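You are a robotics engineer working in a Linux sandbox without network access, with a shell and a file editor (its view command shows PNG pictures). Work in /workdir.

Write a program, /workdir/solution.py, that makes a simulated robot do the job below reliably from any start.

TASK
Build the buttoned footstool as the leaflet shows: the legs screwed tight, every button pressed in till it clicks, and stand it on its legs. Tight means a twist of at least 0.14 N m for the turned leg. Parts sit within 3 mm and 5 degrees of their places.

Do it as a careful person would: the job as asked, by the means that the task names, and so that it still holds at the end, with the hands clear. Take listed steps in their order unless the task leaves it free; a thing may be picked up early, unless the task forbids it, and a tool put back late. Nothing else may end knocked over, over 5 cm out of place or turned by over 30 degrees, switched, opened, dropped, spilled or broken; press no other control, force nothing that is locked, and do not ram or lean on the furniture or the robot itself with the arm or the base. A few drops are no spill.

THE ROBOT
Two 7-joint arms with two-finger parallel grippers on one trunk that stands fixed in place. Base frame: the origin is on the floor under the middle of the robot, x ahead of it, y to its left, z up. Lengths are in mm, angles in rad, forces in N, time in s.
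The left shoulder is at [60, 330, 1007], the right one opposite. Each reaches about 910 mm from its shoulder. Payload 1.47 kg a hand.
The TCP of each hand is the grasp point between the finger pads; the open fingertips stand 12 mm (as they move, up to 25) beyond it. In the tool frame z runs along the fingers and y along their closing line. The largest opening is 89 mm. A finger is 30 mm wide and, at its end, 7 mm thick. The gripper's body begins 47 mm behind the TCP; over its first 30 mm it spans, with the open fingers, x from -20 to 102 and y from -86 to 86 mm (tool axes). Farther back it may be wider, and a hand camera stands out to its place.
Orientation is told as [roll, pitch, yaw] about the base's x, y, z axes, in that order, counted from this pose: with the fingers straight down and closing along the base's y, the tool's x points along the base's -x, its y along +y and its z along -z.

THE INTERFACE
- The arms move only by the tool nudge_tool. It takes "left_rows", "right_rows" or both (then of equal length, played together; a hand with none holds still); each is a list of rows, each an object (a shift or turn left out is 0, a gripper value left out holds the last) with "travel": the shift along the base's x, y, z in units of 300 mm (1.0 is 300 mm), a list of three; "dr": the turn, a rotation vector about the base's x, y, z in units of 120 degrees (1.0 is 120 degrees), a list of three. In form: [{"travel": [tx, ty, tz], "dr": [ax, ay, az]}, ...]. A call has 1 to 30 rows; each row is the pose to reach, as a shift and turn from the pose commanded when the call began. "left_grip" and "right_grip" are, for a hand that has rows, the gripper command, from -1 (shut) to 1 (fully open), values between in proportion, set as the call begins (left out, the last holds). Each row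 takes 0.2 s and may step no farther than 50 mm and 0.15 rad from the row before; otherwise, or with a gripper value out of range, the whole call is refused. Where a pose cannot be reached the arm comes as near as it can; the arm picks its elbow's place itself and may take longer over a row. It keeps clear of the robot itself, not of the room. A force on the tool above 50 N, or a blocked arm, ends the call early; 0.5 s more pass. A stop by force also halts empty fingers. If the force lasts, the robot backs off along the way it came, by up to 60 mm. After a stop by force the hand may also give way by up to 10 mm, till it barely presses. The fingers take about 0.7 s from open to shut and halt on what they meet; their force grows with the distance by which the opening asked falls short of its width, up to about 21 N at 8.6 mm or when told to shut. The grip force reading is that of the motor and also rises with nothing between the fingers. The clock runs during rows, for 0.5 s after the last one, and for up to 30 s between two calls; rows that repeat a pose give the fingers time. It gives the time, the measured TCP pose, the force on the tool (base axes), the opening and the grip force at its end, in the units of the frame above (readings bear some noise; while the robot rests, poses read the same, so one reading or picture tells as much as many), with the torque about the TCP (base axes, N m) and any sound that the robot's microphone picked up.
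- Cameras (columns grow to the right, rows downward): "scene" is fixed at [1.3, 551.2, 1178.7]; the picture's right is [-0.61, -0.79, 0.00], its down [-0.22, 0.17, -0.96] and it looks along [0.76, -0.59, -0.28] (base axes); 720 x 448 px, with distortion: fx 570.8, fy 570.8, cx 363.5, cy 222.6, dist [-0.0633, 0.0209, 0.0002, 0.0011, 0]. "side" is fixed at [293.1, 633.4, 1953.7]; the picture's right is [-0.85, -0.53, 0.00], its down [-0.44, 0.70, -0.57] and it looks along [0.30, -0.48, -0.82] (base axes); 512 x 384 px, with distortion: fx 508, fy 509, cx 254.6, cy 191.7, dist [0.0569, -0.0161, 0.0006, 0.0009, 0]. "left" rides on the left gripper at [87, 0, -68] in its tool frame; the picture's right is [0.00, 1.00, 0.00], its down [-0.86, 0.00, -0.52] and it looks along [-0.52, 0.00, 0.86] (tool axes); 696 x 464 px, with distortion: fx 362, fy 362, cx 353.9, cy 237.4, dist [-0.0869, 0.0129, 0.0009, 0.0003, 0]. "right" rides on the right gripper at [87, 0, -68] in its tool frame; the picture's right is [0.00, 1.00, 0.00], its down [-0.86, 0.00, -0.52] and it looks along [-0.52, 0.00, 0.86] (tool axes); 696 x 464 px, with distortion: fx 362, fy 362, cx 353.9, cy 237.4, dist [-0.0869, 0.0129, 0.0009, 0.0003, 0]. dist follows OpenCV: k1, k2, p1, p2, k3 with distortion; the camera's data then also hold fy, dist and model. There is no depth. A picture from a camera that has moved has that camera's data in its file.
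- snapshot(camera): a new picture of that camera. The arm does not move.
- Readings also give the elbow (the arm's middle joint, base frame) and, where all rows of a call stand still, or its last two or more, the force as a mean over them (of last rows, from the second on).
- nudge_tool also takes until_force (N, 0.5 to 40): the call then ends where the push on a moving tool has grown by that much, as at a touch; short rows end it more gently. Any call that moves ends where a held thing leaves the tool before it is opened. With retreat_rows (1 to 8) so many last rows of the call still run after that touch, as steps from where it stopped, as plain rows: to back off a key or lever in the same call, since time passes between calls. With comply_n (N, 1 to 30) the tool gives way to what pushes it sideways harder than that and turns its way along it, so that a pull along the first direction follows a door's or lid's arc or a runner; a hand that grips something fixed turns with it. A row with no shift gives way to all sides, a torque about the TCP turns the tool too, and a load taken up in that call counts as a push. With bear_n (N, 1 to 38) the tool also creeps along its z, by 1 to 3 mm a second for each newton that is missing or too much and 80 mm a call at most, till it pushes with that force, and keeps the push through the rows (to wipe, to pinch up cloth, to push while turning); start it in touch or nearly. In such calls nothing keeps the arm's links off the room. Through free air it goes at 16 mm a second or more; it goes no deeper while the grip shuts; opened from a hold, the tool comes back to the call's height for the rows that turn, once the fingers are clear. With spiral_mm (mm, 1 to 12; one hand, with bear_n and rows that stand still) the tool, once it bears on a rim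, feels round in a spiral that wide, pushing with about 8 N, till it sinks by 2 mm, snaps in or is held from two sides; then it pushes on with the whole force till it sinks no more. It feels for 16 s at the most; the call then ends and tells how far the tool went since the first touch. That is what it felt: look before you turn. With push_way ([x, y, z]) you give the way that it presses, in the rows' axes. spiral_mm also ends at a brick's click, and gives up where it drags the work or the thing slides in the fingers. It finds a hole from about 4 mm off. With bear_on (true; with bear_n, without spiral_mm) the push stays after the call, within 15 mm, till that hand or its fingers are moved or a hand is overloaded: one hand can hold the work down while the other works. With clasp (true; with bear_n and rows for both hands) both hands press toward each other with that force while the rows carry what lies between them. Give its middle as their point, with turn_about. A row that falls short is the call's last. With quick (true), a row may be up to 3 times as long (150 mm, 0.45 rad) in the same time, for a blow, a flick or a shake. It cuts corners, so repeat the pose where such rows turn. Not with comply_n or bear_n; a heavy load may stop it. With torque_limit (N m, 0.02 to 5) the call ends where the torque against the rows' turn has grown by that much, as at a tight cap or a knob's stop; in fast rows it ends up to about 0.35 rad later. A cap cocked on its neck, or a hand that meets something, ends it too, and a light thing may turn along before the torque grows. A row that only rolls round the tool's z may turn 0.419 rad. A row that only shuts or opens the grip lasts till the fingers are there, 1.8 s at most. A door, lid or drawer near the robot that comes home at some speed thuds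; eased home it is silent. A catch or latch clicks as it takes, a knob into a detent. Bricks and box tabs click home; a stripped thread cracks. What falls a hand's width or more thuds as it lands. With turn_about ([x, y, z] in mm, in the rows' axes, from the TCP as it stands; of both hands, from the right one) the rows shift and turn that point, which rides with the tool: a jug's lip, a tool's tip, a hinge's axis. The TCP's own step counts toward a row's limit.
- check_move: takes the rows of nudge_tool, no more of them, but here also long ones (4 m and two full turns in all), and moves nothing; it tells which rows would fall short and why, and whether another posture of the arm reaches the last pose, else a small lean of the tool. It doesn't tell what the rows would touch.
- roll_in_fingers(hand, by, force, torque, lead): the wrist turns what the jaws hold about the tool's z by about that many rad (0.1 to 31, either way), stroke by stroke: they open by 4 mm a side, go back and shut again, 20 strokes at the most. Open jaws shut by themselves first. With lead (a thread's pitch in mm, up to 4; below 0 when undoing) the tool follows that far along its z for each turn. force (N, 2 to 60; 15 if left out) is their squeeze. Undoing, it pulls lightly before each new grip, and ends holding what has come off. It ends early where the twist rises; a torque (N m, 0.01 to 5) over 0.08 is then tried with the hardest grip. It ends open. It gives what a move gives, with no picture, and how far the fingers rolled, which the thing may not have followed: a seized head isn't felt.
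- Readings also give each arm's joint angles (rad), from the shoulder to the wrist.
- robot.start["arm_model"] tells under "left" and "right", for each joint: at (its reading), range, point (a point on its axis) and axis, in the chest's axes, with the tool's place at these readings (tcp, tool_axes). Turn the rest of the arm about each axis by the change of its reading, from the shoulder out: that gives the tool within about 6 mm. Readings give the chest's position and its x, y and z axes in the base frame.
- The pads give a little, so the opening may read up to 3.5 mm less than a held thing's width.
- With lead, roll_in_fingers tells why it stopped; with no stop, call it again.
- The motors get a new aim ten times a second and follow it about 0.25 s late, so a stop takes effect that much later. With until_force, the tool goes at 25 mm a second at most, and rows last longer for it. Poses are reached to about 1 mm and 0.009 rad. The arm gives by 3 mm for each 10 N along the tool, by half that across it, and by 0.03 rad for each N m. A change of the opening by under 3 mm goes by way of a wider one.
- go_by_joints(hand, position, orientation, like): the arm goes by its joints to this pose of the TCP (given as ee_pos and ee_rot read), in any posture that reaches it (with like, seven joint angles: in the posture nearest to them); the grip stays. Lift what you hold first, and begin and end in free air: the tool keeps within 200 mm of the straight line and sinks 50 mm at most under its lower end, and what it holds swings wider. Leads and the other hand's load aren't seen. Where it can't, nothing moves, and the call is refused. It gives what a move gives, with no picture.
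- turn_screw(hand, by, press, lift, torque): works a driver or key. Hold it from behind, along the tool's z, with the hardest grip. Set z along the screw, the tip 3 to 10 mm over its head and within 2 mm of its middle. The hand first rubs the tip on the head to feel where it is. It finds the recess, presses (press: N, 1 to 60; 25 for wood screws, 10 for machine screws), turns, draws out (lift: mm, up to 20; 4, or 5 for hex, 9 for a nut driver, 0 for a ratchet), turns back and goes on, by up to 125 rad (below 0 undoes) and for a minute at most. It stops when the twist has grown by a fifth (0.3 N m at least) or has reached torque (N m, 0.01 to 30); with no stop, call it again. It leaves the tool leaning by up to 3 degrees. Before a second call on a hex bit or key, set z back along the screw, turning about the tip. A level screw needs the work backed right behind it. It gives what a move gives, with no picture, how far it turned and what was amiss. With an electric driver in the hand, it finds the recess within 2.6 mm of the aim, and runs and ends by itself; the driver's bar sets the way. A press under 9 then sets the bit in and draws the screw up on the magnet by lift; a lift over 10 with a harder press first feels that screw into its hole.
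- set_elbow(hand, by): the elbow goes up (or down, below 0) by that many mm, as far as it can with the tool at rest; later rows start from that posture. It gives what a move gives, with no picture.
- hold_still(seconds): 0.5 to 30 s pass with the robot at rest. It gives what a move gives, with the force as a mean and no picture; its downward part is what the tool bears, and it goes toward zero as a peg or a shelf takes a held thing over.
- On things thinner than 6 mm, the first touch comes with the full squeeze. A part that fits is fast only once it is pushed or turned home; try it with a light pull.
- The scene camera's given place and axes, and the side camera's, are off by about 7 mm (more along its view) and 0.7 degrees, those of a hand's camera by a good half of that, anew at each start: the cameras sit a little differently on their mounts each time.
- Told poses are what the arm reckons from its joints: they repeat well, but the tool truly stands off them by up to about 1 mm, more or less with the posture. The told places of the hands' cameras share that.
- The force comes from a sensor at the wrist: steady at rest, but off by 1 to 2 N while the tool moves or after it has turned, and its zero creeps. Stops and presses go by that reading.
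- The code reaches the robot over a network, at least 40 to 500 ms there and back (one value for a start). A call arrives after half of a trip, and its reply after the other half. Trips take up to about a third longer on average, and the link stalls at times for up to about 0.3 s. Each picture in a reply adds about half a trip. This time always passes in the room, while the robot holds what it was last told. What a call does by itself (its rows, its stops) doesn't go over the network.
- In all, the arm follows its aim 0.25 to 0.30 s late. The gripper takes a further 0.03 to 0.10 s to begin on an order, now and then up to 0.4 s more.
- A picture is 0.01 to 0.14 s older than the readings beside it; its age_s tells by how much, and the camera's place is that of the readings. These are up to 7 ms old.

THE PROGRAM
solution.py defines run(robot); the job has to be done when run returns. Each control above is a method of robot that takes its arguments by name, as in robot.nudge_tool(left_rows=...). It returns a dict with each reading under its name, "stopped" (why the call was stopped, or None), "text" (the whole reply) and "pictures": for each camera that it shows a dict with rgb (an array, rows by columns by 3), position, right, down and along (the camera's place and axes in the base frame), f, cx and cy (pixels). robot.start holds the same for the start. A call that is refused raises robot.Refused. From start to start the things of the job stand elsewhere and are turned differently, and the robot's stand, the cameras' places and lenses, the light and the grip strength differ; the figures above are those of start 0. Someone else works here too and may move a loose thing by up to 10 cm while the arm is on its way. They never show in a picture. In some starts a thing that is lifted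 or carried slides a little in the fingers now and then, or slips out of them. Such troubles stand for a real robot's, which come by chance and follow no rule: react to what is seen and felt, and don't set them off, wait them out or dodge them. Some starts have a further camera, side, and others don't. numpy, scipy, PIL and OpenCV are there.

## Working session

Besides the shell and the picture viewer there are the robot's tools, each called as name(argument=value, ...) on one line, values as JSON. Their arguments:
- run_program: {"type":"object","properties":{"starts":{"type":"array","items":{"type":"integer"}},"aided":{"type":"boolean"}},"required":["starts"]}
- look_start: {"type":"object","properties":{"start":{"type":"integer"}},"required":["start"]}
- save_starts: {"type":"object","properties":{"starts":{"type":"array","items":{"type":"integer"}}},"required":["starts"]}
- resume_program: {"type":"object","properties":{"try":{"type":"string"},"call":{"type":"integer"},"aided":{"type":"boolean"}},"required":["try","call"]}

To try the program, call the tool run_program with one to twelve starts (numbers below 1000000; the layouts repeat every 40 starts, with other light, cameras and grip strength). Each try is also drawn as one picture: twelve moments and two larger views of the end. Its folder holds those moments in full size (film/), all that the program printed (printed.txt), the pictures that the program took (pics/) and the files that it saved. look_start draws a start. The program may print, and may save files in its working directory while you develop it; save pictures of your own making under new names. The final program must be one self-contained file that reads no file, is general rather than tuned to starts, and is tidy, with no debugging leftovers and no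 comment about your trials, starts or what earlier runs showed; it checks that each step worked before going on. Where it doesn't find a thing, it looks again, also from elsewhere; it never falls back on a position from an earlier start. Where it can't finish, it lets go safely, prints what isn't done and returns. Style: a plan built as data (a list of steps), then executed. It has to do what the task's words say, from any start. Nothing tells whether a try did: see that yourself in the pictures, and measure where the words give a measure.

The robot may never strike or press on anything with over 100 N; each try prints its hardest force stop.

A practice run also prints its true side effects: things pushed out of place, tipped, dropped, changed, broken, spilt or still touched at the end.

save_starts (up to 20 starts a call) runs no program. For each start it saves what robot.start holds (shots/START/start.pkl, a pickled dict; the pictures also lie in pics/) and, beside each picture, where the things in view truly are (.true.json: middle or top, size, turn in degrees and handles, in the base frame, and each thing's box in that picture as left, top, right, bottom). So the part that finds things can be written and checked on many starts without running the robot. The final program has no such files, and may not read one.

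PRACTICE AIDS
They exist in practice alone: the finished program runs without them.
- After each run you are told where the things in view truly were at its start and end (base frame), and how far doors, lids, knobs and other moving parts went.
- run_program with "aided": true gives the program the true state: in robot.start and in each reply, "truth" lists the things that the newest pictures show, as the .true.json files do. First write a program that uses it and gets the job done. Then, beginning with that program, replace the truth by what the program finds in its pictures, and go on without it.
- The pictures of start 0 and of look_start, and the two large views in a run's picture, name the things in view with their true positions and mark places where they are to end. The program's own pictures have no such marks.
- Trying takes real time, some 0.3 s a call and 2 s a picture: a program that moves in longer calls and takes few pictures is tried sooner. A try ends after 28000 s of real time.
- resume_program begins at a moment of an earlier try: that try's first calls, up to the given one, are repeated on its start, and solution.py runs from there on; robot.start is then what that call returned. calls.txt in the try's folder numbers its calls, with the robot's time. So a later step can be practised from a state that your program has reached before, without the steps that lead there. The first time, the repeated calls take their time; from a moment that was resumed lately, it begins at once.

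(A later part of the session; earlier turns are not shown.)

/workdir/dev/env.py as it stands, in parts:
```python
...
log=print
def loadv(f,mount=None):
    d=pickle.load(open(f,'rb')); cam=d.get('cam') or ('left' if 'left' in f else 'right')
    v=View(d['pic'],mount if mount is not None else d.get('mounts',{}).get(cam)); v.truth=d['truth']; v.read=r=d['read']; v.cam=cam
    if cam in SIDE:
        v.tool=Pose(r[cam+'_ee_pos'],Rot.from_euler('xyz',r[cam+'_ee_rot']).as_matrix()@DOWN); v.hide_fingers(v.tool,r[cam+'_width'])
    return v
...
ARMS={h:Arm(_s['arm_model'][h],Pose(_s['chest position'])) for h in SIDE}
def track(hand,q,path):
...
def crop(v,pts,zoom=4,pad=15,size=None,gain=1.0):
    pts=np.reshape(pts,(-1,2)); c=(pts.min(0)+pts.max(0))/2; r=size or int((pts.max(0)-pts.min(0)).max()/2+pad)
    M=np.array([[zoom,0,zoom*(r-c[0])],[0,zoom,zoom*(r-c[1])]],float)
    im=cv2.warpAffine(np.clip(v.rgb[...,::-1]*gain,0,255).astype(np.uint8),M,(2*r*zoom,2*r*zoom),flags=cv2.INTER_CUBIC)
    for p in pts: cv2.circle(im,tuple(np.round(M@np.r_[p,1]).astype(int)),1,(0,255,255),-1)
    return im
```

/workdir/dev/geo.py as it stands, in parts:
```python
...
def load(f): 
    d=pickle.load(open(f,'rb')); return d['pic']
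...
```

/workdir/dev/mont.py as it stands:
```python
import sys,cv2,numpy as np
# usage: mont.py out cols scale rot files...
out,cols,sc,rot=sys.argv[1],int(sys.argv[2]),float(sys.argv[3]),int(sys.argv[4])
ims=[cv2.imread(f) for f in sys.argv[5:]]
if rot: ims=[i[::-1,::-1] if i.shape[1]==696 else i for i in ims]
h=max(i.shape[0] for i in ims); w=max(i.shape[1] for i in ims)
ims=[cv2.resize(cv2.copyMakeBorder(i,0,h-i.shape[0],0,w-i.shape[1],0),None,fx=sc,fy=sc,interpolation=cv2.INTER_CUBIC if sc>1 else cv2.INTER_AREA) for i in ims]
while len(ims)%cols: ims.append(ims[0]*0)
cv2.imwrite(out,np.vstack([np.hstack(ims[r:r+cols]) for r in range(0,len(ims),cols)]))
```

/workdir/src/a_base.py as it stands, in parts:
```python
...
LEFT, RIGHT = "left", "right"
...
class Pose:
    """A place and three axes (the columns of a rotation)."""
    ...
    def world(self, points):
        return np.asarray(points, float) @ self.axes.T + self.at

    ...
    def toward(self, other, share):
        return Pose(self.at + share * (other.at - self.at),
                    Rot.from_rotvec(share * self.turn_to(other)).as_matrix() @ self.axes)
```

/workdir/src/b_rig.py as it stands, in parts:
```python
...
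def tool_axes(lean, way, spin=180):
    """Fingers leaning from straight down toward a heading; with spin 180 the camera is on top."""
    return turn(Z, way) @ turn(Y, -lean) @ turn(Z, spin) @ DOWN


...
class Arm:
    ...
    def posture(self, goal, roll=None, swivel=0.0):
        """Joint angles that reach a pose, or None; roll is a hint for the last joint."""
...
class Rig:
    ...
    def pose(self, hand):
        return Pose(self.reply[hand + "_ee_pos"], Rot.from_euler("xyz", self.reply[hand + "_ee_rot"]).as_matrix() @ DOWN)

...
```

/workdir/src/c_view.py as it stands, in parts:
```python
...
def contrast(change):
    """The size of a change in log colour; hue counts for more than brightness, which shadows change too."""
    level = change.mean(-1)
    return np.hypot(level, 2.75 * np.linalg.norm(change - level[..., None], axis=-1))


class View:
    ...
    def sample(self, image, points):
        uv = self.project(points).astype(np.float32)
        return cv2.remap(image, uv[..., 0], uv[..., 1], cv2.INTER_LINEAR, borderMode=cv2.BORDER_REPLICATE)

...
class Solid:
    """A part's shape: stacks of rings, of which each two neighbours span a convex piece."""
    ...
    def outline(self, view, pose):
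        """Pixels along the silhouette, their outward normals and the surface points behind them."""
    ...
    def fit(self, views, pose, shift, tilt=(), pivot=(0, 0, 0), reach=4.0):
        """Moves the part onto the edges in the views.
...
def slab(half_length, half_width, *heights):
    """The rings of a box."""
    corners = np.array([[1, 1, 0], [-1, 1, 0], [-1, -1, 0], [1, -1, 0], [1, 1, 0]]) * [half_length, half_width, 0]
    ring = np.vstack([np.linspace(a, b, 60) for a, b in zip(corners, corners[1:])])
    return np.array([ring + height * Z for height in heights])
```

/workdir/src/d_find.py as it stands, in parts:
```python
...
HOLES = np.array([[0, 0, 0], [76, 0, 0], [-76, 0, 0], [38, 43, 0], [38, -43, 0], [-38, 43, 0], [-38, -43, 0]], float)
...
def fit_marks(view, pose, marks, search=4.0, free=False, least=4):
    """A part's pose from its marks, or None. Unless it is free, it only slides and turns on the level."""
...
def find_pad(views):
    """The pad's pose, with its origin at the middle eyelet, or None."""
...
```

```bash
cd /workdir; grep -E "#|!" runs/012_start15/log.txt | cut -c1-170; tail -4 runs/012_start15/log.txt | cut -c1-170; python3 dev/mont.py my/m1.png 1 1.5 0 $(ls runs/012_start15/pics/*.png | tail -1)
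cat > dev/t8.py <<'EOF'
exec(open('dev/env.py').read())
st=pickle.load(open('runs/012_start15/state_13.pkl','rb')); fr=Pose(*st['job']['frame'][1:]); pad=Pose(*st['job']['pad'][1:])
fs=sorted(glob.glob('runs/012_start15/v*.pkl')); print(fs)
vs=[loadv(f) for f in fs[4:]]
for d in (10,12,13,14,16):
    print(d,[ (lambda p:p and p.at.round(1).tolist())(fit_marks(v,fr,[(h+(d-40)*Z,3.6) for h in HOLES])) for v in vs[:3]])
p=fit_marks(vs[0],fr,[(h-26*Z,3.6) for h in HOLES])
def rect(v,pose,hx,hy,k=4):
    xs,ys=np.meshgrid(np.arange(-hx,hx,1/k),np.arange(-hy,hy,1/k)); g=pose.world(np.stack([xs,ys,0*xs],-1))
    return v.sample(v.rgb,g),xs[0],ys[:,0]
im,xs,ys=rect(vs[0],p@Pose(-40*Z),160,115)
L=np.log(im+8)
from scipy.signal import find_peaks
for prof,c in ((L[300:620].mean(0),xs),(L[:,400:880].mean(1),ys)):
    e=contrast(gaussian_filter1d(prof,2,axis=0,order=1)); i=find_peaks(e,height=0.012)[0]; print([(float(c[k]),round(float(e[k]),3)) for k in i])
pv=vs[-4]; pp=find_pad([pv]); print(pp.at)
im2,xs,ys=rect(pv,pp,160,115); L=np.log(im2+8)
for prof,c in ((L[300:620].mean(0),xs),(L[:,400:880].mean(1),ys)):
    e=contrast(gaussian_filter1d(prof,2,axis=0,order=1)); i=find_peaks(e,height=0.012)[0]; print([(float(c[k]),round(float(e[k]),3)) for k in i])
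EOF
python3 dev/t8.py
```

```text
   # === STEP 11 lay the stool on its side call 207 t 502.6 cpu 0
   # === STEP 12 stand the stool on its legs call 213 t 522.7 cpu 0
   # side [702.15  -0.06 869.36] [ 0.73  0.32 -0.19] [0.08 0.77 0.69] 0.99
   # side [700.51   1.   868.17] [-0.91  1.38 -1.38] [0.04 0.75 0.32] 0.93
   # === STEP 13 x call 236 t 566.4 cpu 1
      ! stopped in row 13 (left hand): touch
   # probe [690.2  15.8 886.3]
      ! stopped in row 5 (left hand): touch
   # probe [628.5  -0.6 900.1]
   # [769.48 225.55 818.3 ]
   # [768.88 225.67 818.32]
   # [769.18 225.43 817.06]
259 go_by L t 611.6 [498.4, 245.4, 950.8] F [-0.5, 0.6, 0.7] T [-0.08, 0.15, -0.15] w 0.0 g 17.1 q [-0.4, -0.4, 0.6, 2.6, -2.8, 0.3, 1.5] ey 275
260 nudge L t 613.2 [497.9, 244.9, 840.6] F [-0.8, 0.6, 0.6] T [-0.08, 0.11, -0.15] w 50.4 g 0.1 q [-0.4, 0.0, 0.7, 2.7, -2.8, 0.8, 1.4] ey 316
261 snap left
262 nudge L t 615.2 [498.0, 245.2, 950.6] F [-0.6, 0.5, 0.7] T [-0.07, 0.13, -0.13] w 50.4 g 0.1 q [-0.4, -0.4, 0.6, 2.6, -2.8, 0.3, 1.5] ey 275
['runs/012_start15/v216.pkl', 'runs/012_start15/v220.pkl', 'runs/012_start15/v225.pkl', 'runs/012_start15/v229.pkl', 'runs/012_start15/v236.pkl', 'runs/012_start15/v239.pkl', 'runs/012_start15/v241.pkl', 'runs/012_start15/v243.pkl', 'runs/012_start15/v254.pkl', 'runs/012_start15/v256.pkl', 'runs/012_start15/v258.pkl', 'runs/012_start15/v261.pkl']
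10 [None, [713.9, -66.0, 859.6], [713.0, -65.7, 859.6]]
12 [None, [714.0, -66.1, 859.6], [713.4, -65.7, 859.6]]
13 [None, [714.0, -66.1, 859.6], [713.6, -65.7, 859.6]]
14 [None, [714.0, -66.1, 859.6], [713.8, -65.8, 859.6]]
16 [None, [714.1, -66.1, 859.6], [714.2, -65.8, 859.6]]Traceback (most recent call last):
  File "/workdir/dev/t8.py", line 11, in <module>
    im,xs,ys=rect(vs[0],p@Pose(-40*Z),160,115)
                        ~^~~~~~~~~~~~
TypeError: unsupported operand type(s) for @: 'NoneType' and 'Pose'
```

View /workdir/my/m1.png

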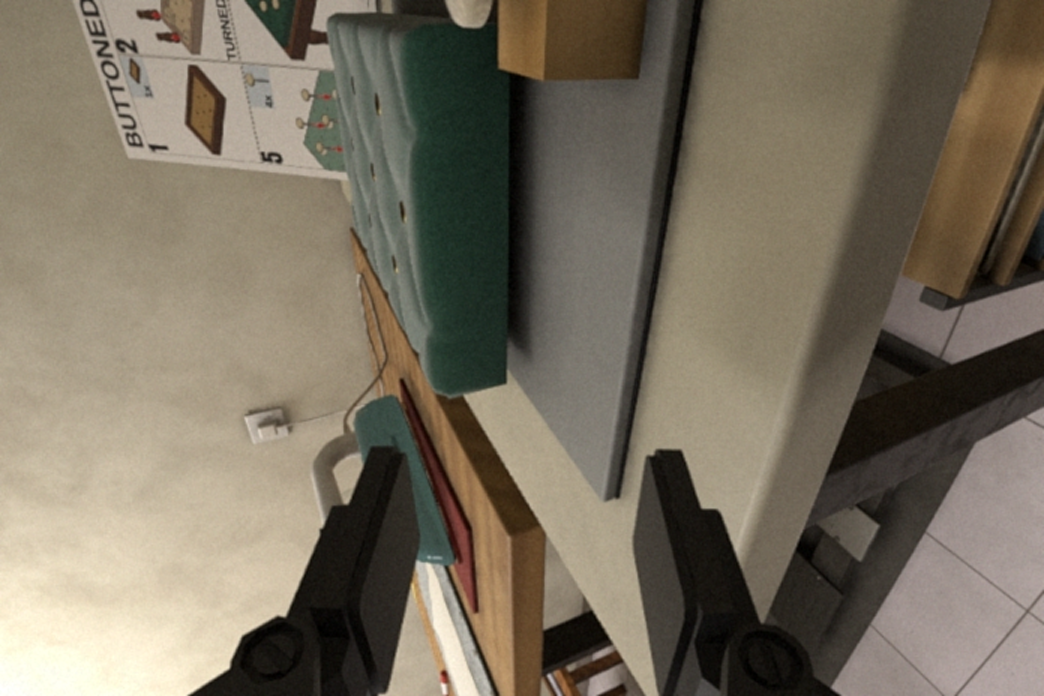

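```bash
cd /workdir && sed -i 's/fs\[4:\]/fs[5:]/; s/; print(fs)//; s/for d in (10,12,13,14,16)/for d in (14,)/' dev/t8.py && cat >> dev/t8.py <<'EOF'
for hl,hw in ((120,80),(121,81),(122,82)):
    S=Solid(slab(hl,hw,-36,-3))
    r,sh=S.fit(vs[-4:-1]+vs[:2],pp,2*np.eye(3),[0.02*Z]); print(hl,r.at,sh)
S=Solid(slab(121,81,-36,-3)); r,sh=S.fit(vs[-4:],pp,2*np.eye(3),[0.02*Z])
cv2.imwrite('my/m1.png',np.hstack([crop(v,S.outline(v,r)[0][::3],2,size=190) for v in (vs[-4],vs[-1])]))
EOF
python3 dev/t8.py
```

```text
14 [[714.0, -66.1, 859.6], [713.8, -65.8, 859.6], [714.0, -66.1, 859.6]]
[(-138.75, 0.041), (-123.75, 0.083), (-121.5, 0.111), (-117.75, 0.017), (-115.75, 0.097), (93.25, 0.017), (103.0, 0.027), (108.25, 0.019), (112.0, 0.025), (115.0, 0.049), (118.75, 0.018), (122.75, 0.117), (137.25, 0.037), (139.75, 0.174), (146.5, 0.036), (149.25, 0.097)]
[(-112.0, 0.042), (-99.0, 0.066), (-91.25, 0.014), (-82.5, 0.06), (-78.5, 0.089), (-75.75, 0.015), (-38.75, 0.013), (77.5, 0.099), (82.0, 0.05), (84.0, 0.025), (99.0, 0.15)]
[769.48 225.55 818.3 ]
[(-157.5, 0.021), (-116.75, 0.014), (-94.25, 0.019), (-90.0, 0.014), (-62.25, 0.021), (-4.75, 0.025), (-1.75, 0.015), (5.0, 0.022), (34.25, 0.012), (71.0, 0.025), (73.5, 0.016), (79.0, 0.021), (80.5, 0.02), (117.5, 0.064)]
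[(-107.0, 0.028), (-89.0, 0.025), (-79.75, 0.072), (-77.75, 0.049), (-47.25, 0.03), (-38.5, 0.033), (-4.75, 0.015), (4.5, 0.018), (37.5, 0.031), (40.0, 0.024), (45.5, 0.025), (47.5, 0.027), (77.75, 0.063)]
120 [769.49 224.74 816.32] 0.9907749077490775
121 [769.9  224.85 813.47] 0.8846625766871166
122 [770.67 224.67 809.6 ] 0.8825688073394495
```

View /workdir/my/m1.png

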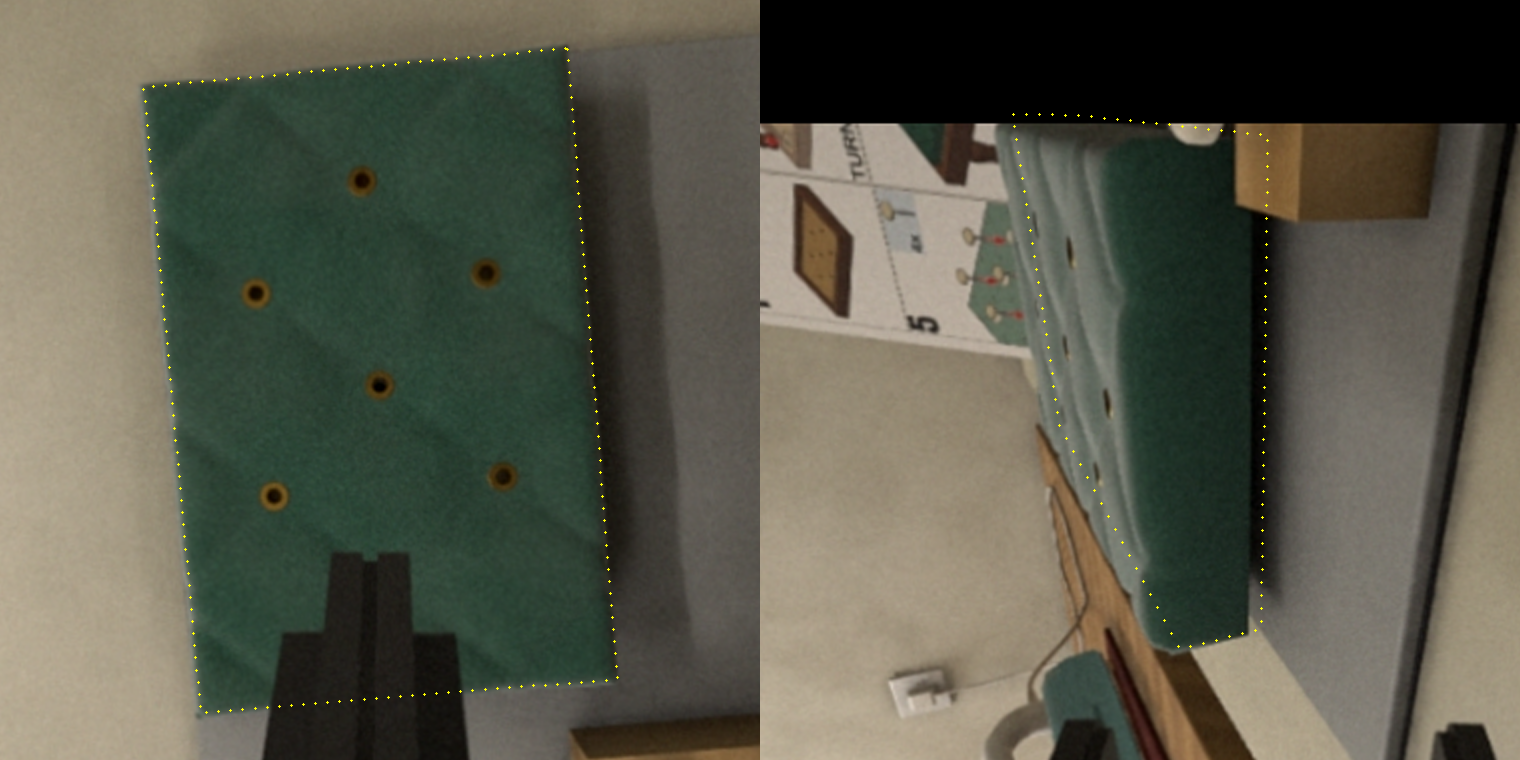

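```bash
cd /workdir
cat > dev/t7.py <<'EOF'
exec(open('dev/env.py').read())
A=ARMS[LEFT]
for x0,y0,yaw in ((752,-35,-4),(752,35,-3),(723,35,3)):
  for spin in (90,270):
   for sw in (0.0,0.8):
    P=[Pose([x0-120,y0+260,880],tool_axes(45,yaw,spin)),Pose([x0-95,y0+260,812],tool_axes(45,yaw,spin)),Pose([x0-110,y0+260,865],tool_axes(78,yaw,spin)),Pose([x0-130,y0+250,965],tool_axes(88,yaw-15,spin)),Pose([x0-30-yaw*2.3,y0+90,960],tool_axes(84,yaw-90,spin)),Pose([x0-30-yaw*2.3,y0+80,935],tool_axes(84,yaw-90,spin)),Pose([x0-30-yaw*2.3,y0+50,945],tool_axes(45,yaw-90,spin)),Pose([x0-30-yaw*2.3,y0+80,975],tool_axes(45,yaw-90,spin))]
    q=A.posture(P[0],swivel=sw)
    path=[a.toward(b,s) for a,b in zip(P,P[1:]) for s in np.linspace(0,1,11)[1:]]
    r=track(LEFT,q,path); Q=np.array([x[0] for x in r])
    print(x0,y0,spin,sw,'min',Q.min(0),'max',Q.max(0),'|q6|',np.abs(Q[:,5]).min().round(2),'err',round(max(x[2] for x in r),1))
EOF
python3 dev/t7.py
```

```text
752 -35 90 0.0 min [-0.38  0.11  0.03  0.83 -5.54  0.01  0.62] max [ 0.19  1.13  0.49  2.47 -2.19  1.39  3.1 ] |q6| 0.01 err 0.2
752 -35 90 0.8 min [-1.21  0.41  0.52  0.86 -5.92  0.24  0.23] max [ 0.    1.25  1.33  2.45 -1.99  1.25  3.22] |q6| 0.24 err 0.1
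752 -35 270 0.0 min [-0.15  0.32 -0.75  0.57 -1.63 -1.57  1.22] max [ 0.33  1.4   0.18  2.43  0.55 -0.35  3.02] |q6| 0.35 err 118.4
752 -35 270 0.8 min [-0.81  0.47 -0.74  0.53 -2.04 -1.57  0.53] max [ 0.32  1.42  0.91  2.46  1.1  -0.54  3.03] |q6| 0.54 err 117.6
752 35 90 0.0 min [-0.17  0.29 -0.76  0.54 -1.62 -1.64 -1.6 ] max [ 0.23  1.42  0.01  2.43  0.04 -0.35 -0.17] |q6| 0.35 err 105.2
752 35 90 0.8 min [-0.94  0.38 -0.75  0.51 -2.06 -1.62 -2.36] max [ 0.22  1.43  0.86  2.48  0.76 -0.42 -0.15] |q6| 0.42 err 102.2
752 35 270 0.0 min [ 0.05  0.08 -0.53  0.94  1.18 -0.07 -1.5 ] max [ 0.37  1.08 -0.08  2.5   3.16  1.72 -0.24] |q6| 0.01 err 0.1
752 35 270 0.8 min [-1.02  0.41 -0.75  0.51 -2.11 -1.62  0.69] max [ 0.22  1.43  0.98  2.49  0.84 -0.44  2.99] |q6| 0.44 err 101.0
723 35 90 0.0 min [-0.35 -0.02  0.02  1.42 -5.45  0.03  0.81] max [ 0.11  0.81  0.35  2.61 -2.37  1.39  2.95] |q6| 0.03 err 0.2
723 35 90 0.8 min [-1.41 -0.11  0.59  1.45 -5.77  0.19  0.43] max [-0.26  1.    1.4   2.62 -2.12  1.09  3.1 ] |q6| 0.19 err 0.1
723 35 270 0.0 min [-0.17  0.24 -0.81  0.56 -1.63 -1.61  1.3 ] max [ 0.26  1.42  0.11  2.56  0.49 -0.4   3.05] |q6| 0.4 err 53.7
723 35 270 0.8 min [-0.83  0.35 -0.8   0.5  -2.05 -1.6   0.77] max [ 0.24  1.45  0.8   2.59  0.94 -0.53  3.08] |q6| 0.53 err 50.4
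```

```bash
cd /workdir && wc -l src/* && cat src/a_base.py src/b_rig.py
```

```text
   92 src/a_base.py
  145 src/b_rig.py
  200 src/c_view.py
  168 src/d_find.py
  277 src/e_job.py
   21 src/f_plan.py
  903 total
"""Builds the buttoned footstool: legs, turning it over, pad, buttons.

Lengths are in mm and angles in degrees, unless a name says otherwise.
"""
import cv2
import numpy as np
from scipy.ndimage import gaussian_filter1d
from scipy.optimize import least_squares
from scipy.spatial import cKDTree
from scipy.spatial.transform import Rotation as Rot

LEFT, RIGHT = "left", "right"
SIDE = {LEFT: 1, RIGHT: -1}
X, Y, Z = np.eye(3)


class Trouble(Exception):
    """A step did not work out."""


# ---------------------------------------------------------------- geometry

def unit(vector):
    return np.asarray(vector, float) / np.linalg.norm(vector)


def across(axis):
    """Two unit columns at right angles to an axis and to each other."""
    first = unit(np.cross(axis, np.eye(3)[np.abs(axis).argmin()]))
    return np.c_[first, np.cross(axis, first)]


def turn(axis, angle):
    return Rot.from_rotvec(unit(axis) * np.radians(angle)).as_matrix()


def heading(vector):
    return np.degrees(np.arctan2(vector[1], vector[0]))


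def wrap(angle, period=360):
    return (angle + period / 2) % period - period / 2


def flat_distance(a, b):
    return np.linalg.norm(np.subtract(a, b)[..., :2], axis=-1)


def at_height(point, height):
    return np.array([point[0], point[1], height], float)


class Pose:
    """A place and three axes (the columns of a rotation)."""

    def __init__(self, at, axes=np.eye(3)):
        self.at = np.array(at, float)
        self.axes = np.array(axes, float)

    def __matmul__(self, other):
        return Pose(self.world(other.at), self.axes @ other.axes)

    def __add__(self, shift):
        return Pose(self.at + shift, self.axes)

    def inverse(self):
        return Pose(-self.at @ self.axes, self.axes.T)

    def world(self, points):
        return np.asarray(points, float) @ self.axes.T + self.at

    def local(self, points):
        return (np.asarray(points, float) - self.at) @ self.axes

    def back(self, distance):
        return self + -distance * self.axes[:, 2]

    def swung(self, point, axis, angle):
        rotation = turn(axis, angle)
        return Pose(point + rotation @ (self.at - point), rotation @ self.axes)

    def dipped(self, angle):
        return self.swung(self.at, np.cross(Z, self.axes[:, 2]), angle)

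    def turn_to(self, other):
        return Rot.from_matrix(other.axes @ self.axes.T).as_rotvec()

    def toward(self, other, share):
        return Pose(self.at + share * (other.at - self.at),
                    Rot.from_rotvec(share * self.turn_to(other)).as_matrix() @ self.axes)


# ---------------------------------------------------------------- the robot

DOWN = np.diag([-1.0, 1.0, -1.0])
OPEN = 89.0
SHUT = 0.0


def tool_axes(lean, way, spin=180):
    """Fingers leaning from straight down toward a heading; with spin 180 the camera is on top."""
    return turn(Z, way) @ turn(Y, -lean) @ turn(Z, spin) @ DOWN


def tip_length(width):
    """How far the fingertips stand beyond the TCP at an opening."""
    return np.interp(width, [0, 25, 50, 70, OPEN], [25, 24.3, 21.5, 17.5, 12])


class Arm:
    """One arm's kinematics, used to choose postures with the elbow upright."""

    def __init__(self, model, chest):
        self.zero = np.array(model["at"])
        self.low, self.high = np.array(model["range"]).T + [[0.08], [-0.08]]
        self.low[3] = 0.45
        self.points = chest.world(model["point"])
        self.ways = np.array(model["axis"]) @ chest.axes.T
        self.tool = chest @ Pose(model["tcp"], np.array(model["tool_axes"]).T)
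        self.shoulder = self.points[0]

    def forward(self, angles):
        """The tool's pose and a point of each joint."""
        link, joints = Pose(np.zeros(3)), []
        for point, rotation in zip(self.points, Rot.from_rotvec(self.ways * (angles - self.zero)[:, None]).as_matrix()):
            joints.append(link.world(point))
            link = link @ Pose(point - rotation @ point, rotation)
        return link @ self.tool, np.array(joints)

    def posture(self, goal, roll=None, swivel=0.0):
        """Joint angles that reach a pose, or None; roll is a hint for the last joint."""
        def miss(angles):
            tool = self.forward(angles)[0]
            return np.r_[tool.at - goal.at, 200 * tool.turn_to(goal), 3 * (angles[2] - swivel)]

        for last in (0, -2, 2) if roll is None else (roll,):
            fit = least_squares(miss, [0.4, 0.5, swivel, 1.3, 0, 1.0, last], bounds=(self.low, self.high),
                                xtol=1e-4, ftol=1e-4, max_nfev=40)
            if np.linalg.norm(fit.fun[:6]) < 1:
                return fit.x
        return None


class Rig:
    """The robot's calls, in terms of poses in the base frame."""

    def __init__(self, robot):
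        self.robot = robot
        self.reply = robot.start
        chest = Pose(robot.start["chest position"], np.array(robot.start["chest axes"]).T)
        self.arms = {hand: Arm(robot.start["arm_model"][hand], chest) for hand in SIDE}
        self.aim = {hand: self.pose(hand) for hand in SIDE}
        self.mounts = {hand: np.zeros(6) for hand in SIDE}

    def call(self, name, **arguments):
        try:
            reply = getattr(self.robot, name)(**arguments)
        except self.robot.Refused as refusal:
            raise Trouble(f"{name} was refused: {refusal}") from refusal
        if "left_ee_pos" in reply:
            self.reply = reply
        return reply

    def pose(self, hand):
        return Pose(self.reply[hand + "_ee_pos"], Rot.from_euler("xyz", self.reply[hand + "_ee_rot"]).as_matrix() @ DOWN)

    def width(self, hand):
        return self.reply[hand + "_width"]

    def force(self, hand):
        return np.array(self.reply[hand + "_force"], float)

    def bearing(self, hand, point):
        return heading(point - self.arms[hand].shoulder)

    def look(self, camera):
        picture = self.call("snapshot", camera=camera)["pictures"][camera]
        view = View(picture, self.mounts.get(camera))
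        if camera in SIDE:
            view.hide_fingers(self.pose(camera), self.width(camera))
        return view

    def travel(self, hand, goal, roll=None, swivel=0.0):
        """Goes through free air by the joints, so that the elbow ends where it is meant to."""
        angles = self.arms[hand].posture(goal, roll, swivel)
        if angles is None:
            raise Trouble(f"the {hand} hand cannot reach {goal.at.round()}")
        reply = self.call("go_by_joints", hand=hand, position=goal.at.tolist(), like=angles.tolist(),
                          orientation=Rot.from_matrix(goal.axes @ DOWN).as_euler("xyz").tolist())
        self.aim[hand] = self.pose(hand) if reply["stopped"] else goal
        if reply["stopped"]:
            raise Trouble(reply["stopped"])

    def follow(self, paths, widths=None, **options):
        """Plays a list of poses for each hand. Tells whether one of the asked-for stops ended it."""
        for first in range(0, len(next(iter(paths.values()))), 30):
            arguments = dict(options)
            for hand, path in paths.items():
                aim = self.aim[hand]
                arguments[hand + "_rows"] = [{"travel": ((pose.at - aim.at) / 300).tolist(),
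                                              "dr": (aim.turn_to(pose) / np.radians(120)).tolist()}
                                             for pose in path[first:first + 30]]
                if widths and widths.get(hand) is not None:
                    arguments[hand + "_grip"] = float(np.clip(2 * widths[hand] / OPEN - 1, -1, 1))
            reply = self.call("nudge_tool", **arguments)
            short = "out of reach" in reply["text"]
            for hand, path in paths.items():
                lost = reply["stopped"] or short or "bear_n" in options
                self.aim[hand] = self.pose(hand) if lost else path[first:first + 30][-1]
            if reply["stopped"] and "as was asked" in reply["stopped"]:
                return True
            if reply["stopped"] or short:
                raise Trouble(reply["stopped"] or "a pose was out of reach")
        return False

    def move_both(self, goals, width=None, step=40.0, rest=0, **options):
        """Straight moves to a pose for each hand."""
        rows = 1
        for hand, goal in goals.items():
            aim = self.aim[hand]
            rows = max(rows, int(np.ceil(max(np.linalg.norm(goal.at - aim.at) / step,
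                                             np.linalg.norm(aim.turn_to(goal)) / 0.13))))
        shares = np.minimum(np.arange(1, rows + rest + 1) / rows, 1)
        paths = {hand: [self.aim[hand].toward(goal, share) for share in shares] for hand, goal in goals.items()}
        return self.follow(paths, dict.fromkeys(goals, width), **options)

    def move(self, hand, goal, width=None, **options):
        return self.move_both({hand: goal}, width, **options)

    def shift(self, hand, by, width=None, **options):
        return self.move(hand, self.aim[hand] + by, width, **options)

    def grip(self, hands, width, rest=2):
        hands = [hands] if isinstance(hands, str) else hands
        self.move_both({hand: self.aim[hand] for hand in hands}, width, rest=rest)
```

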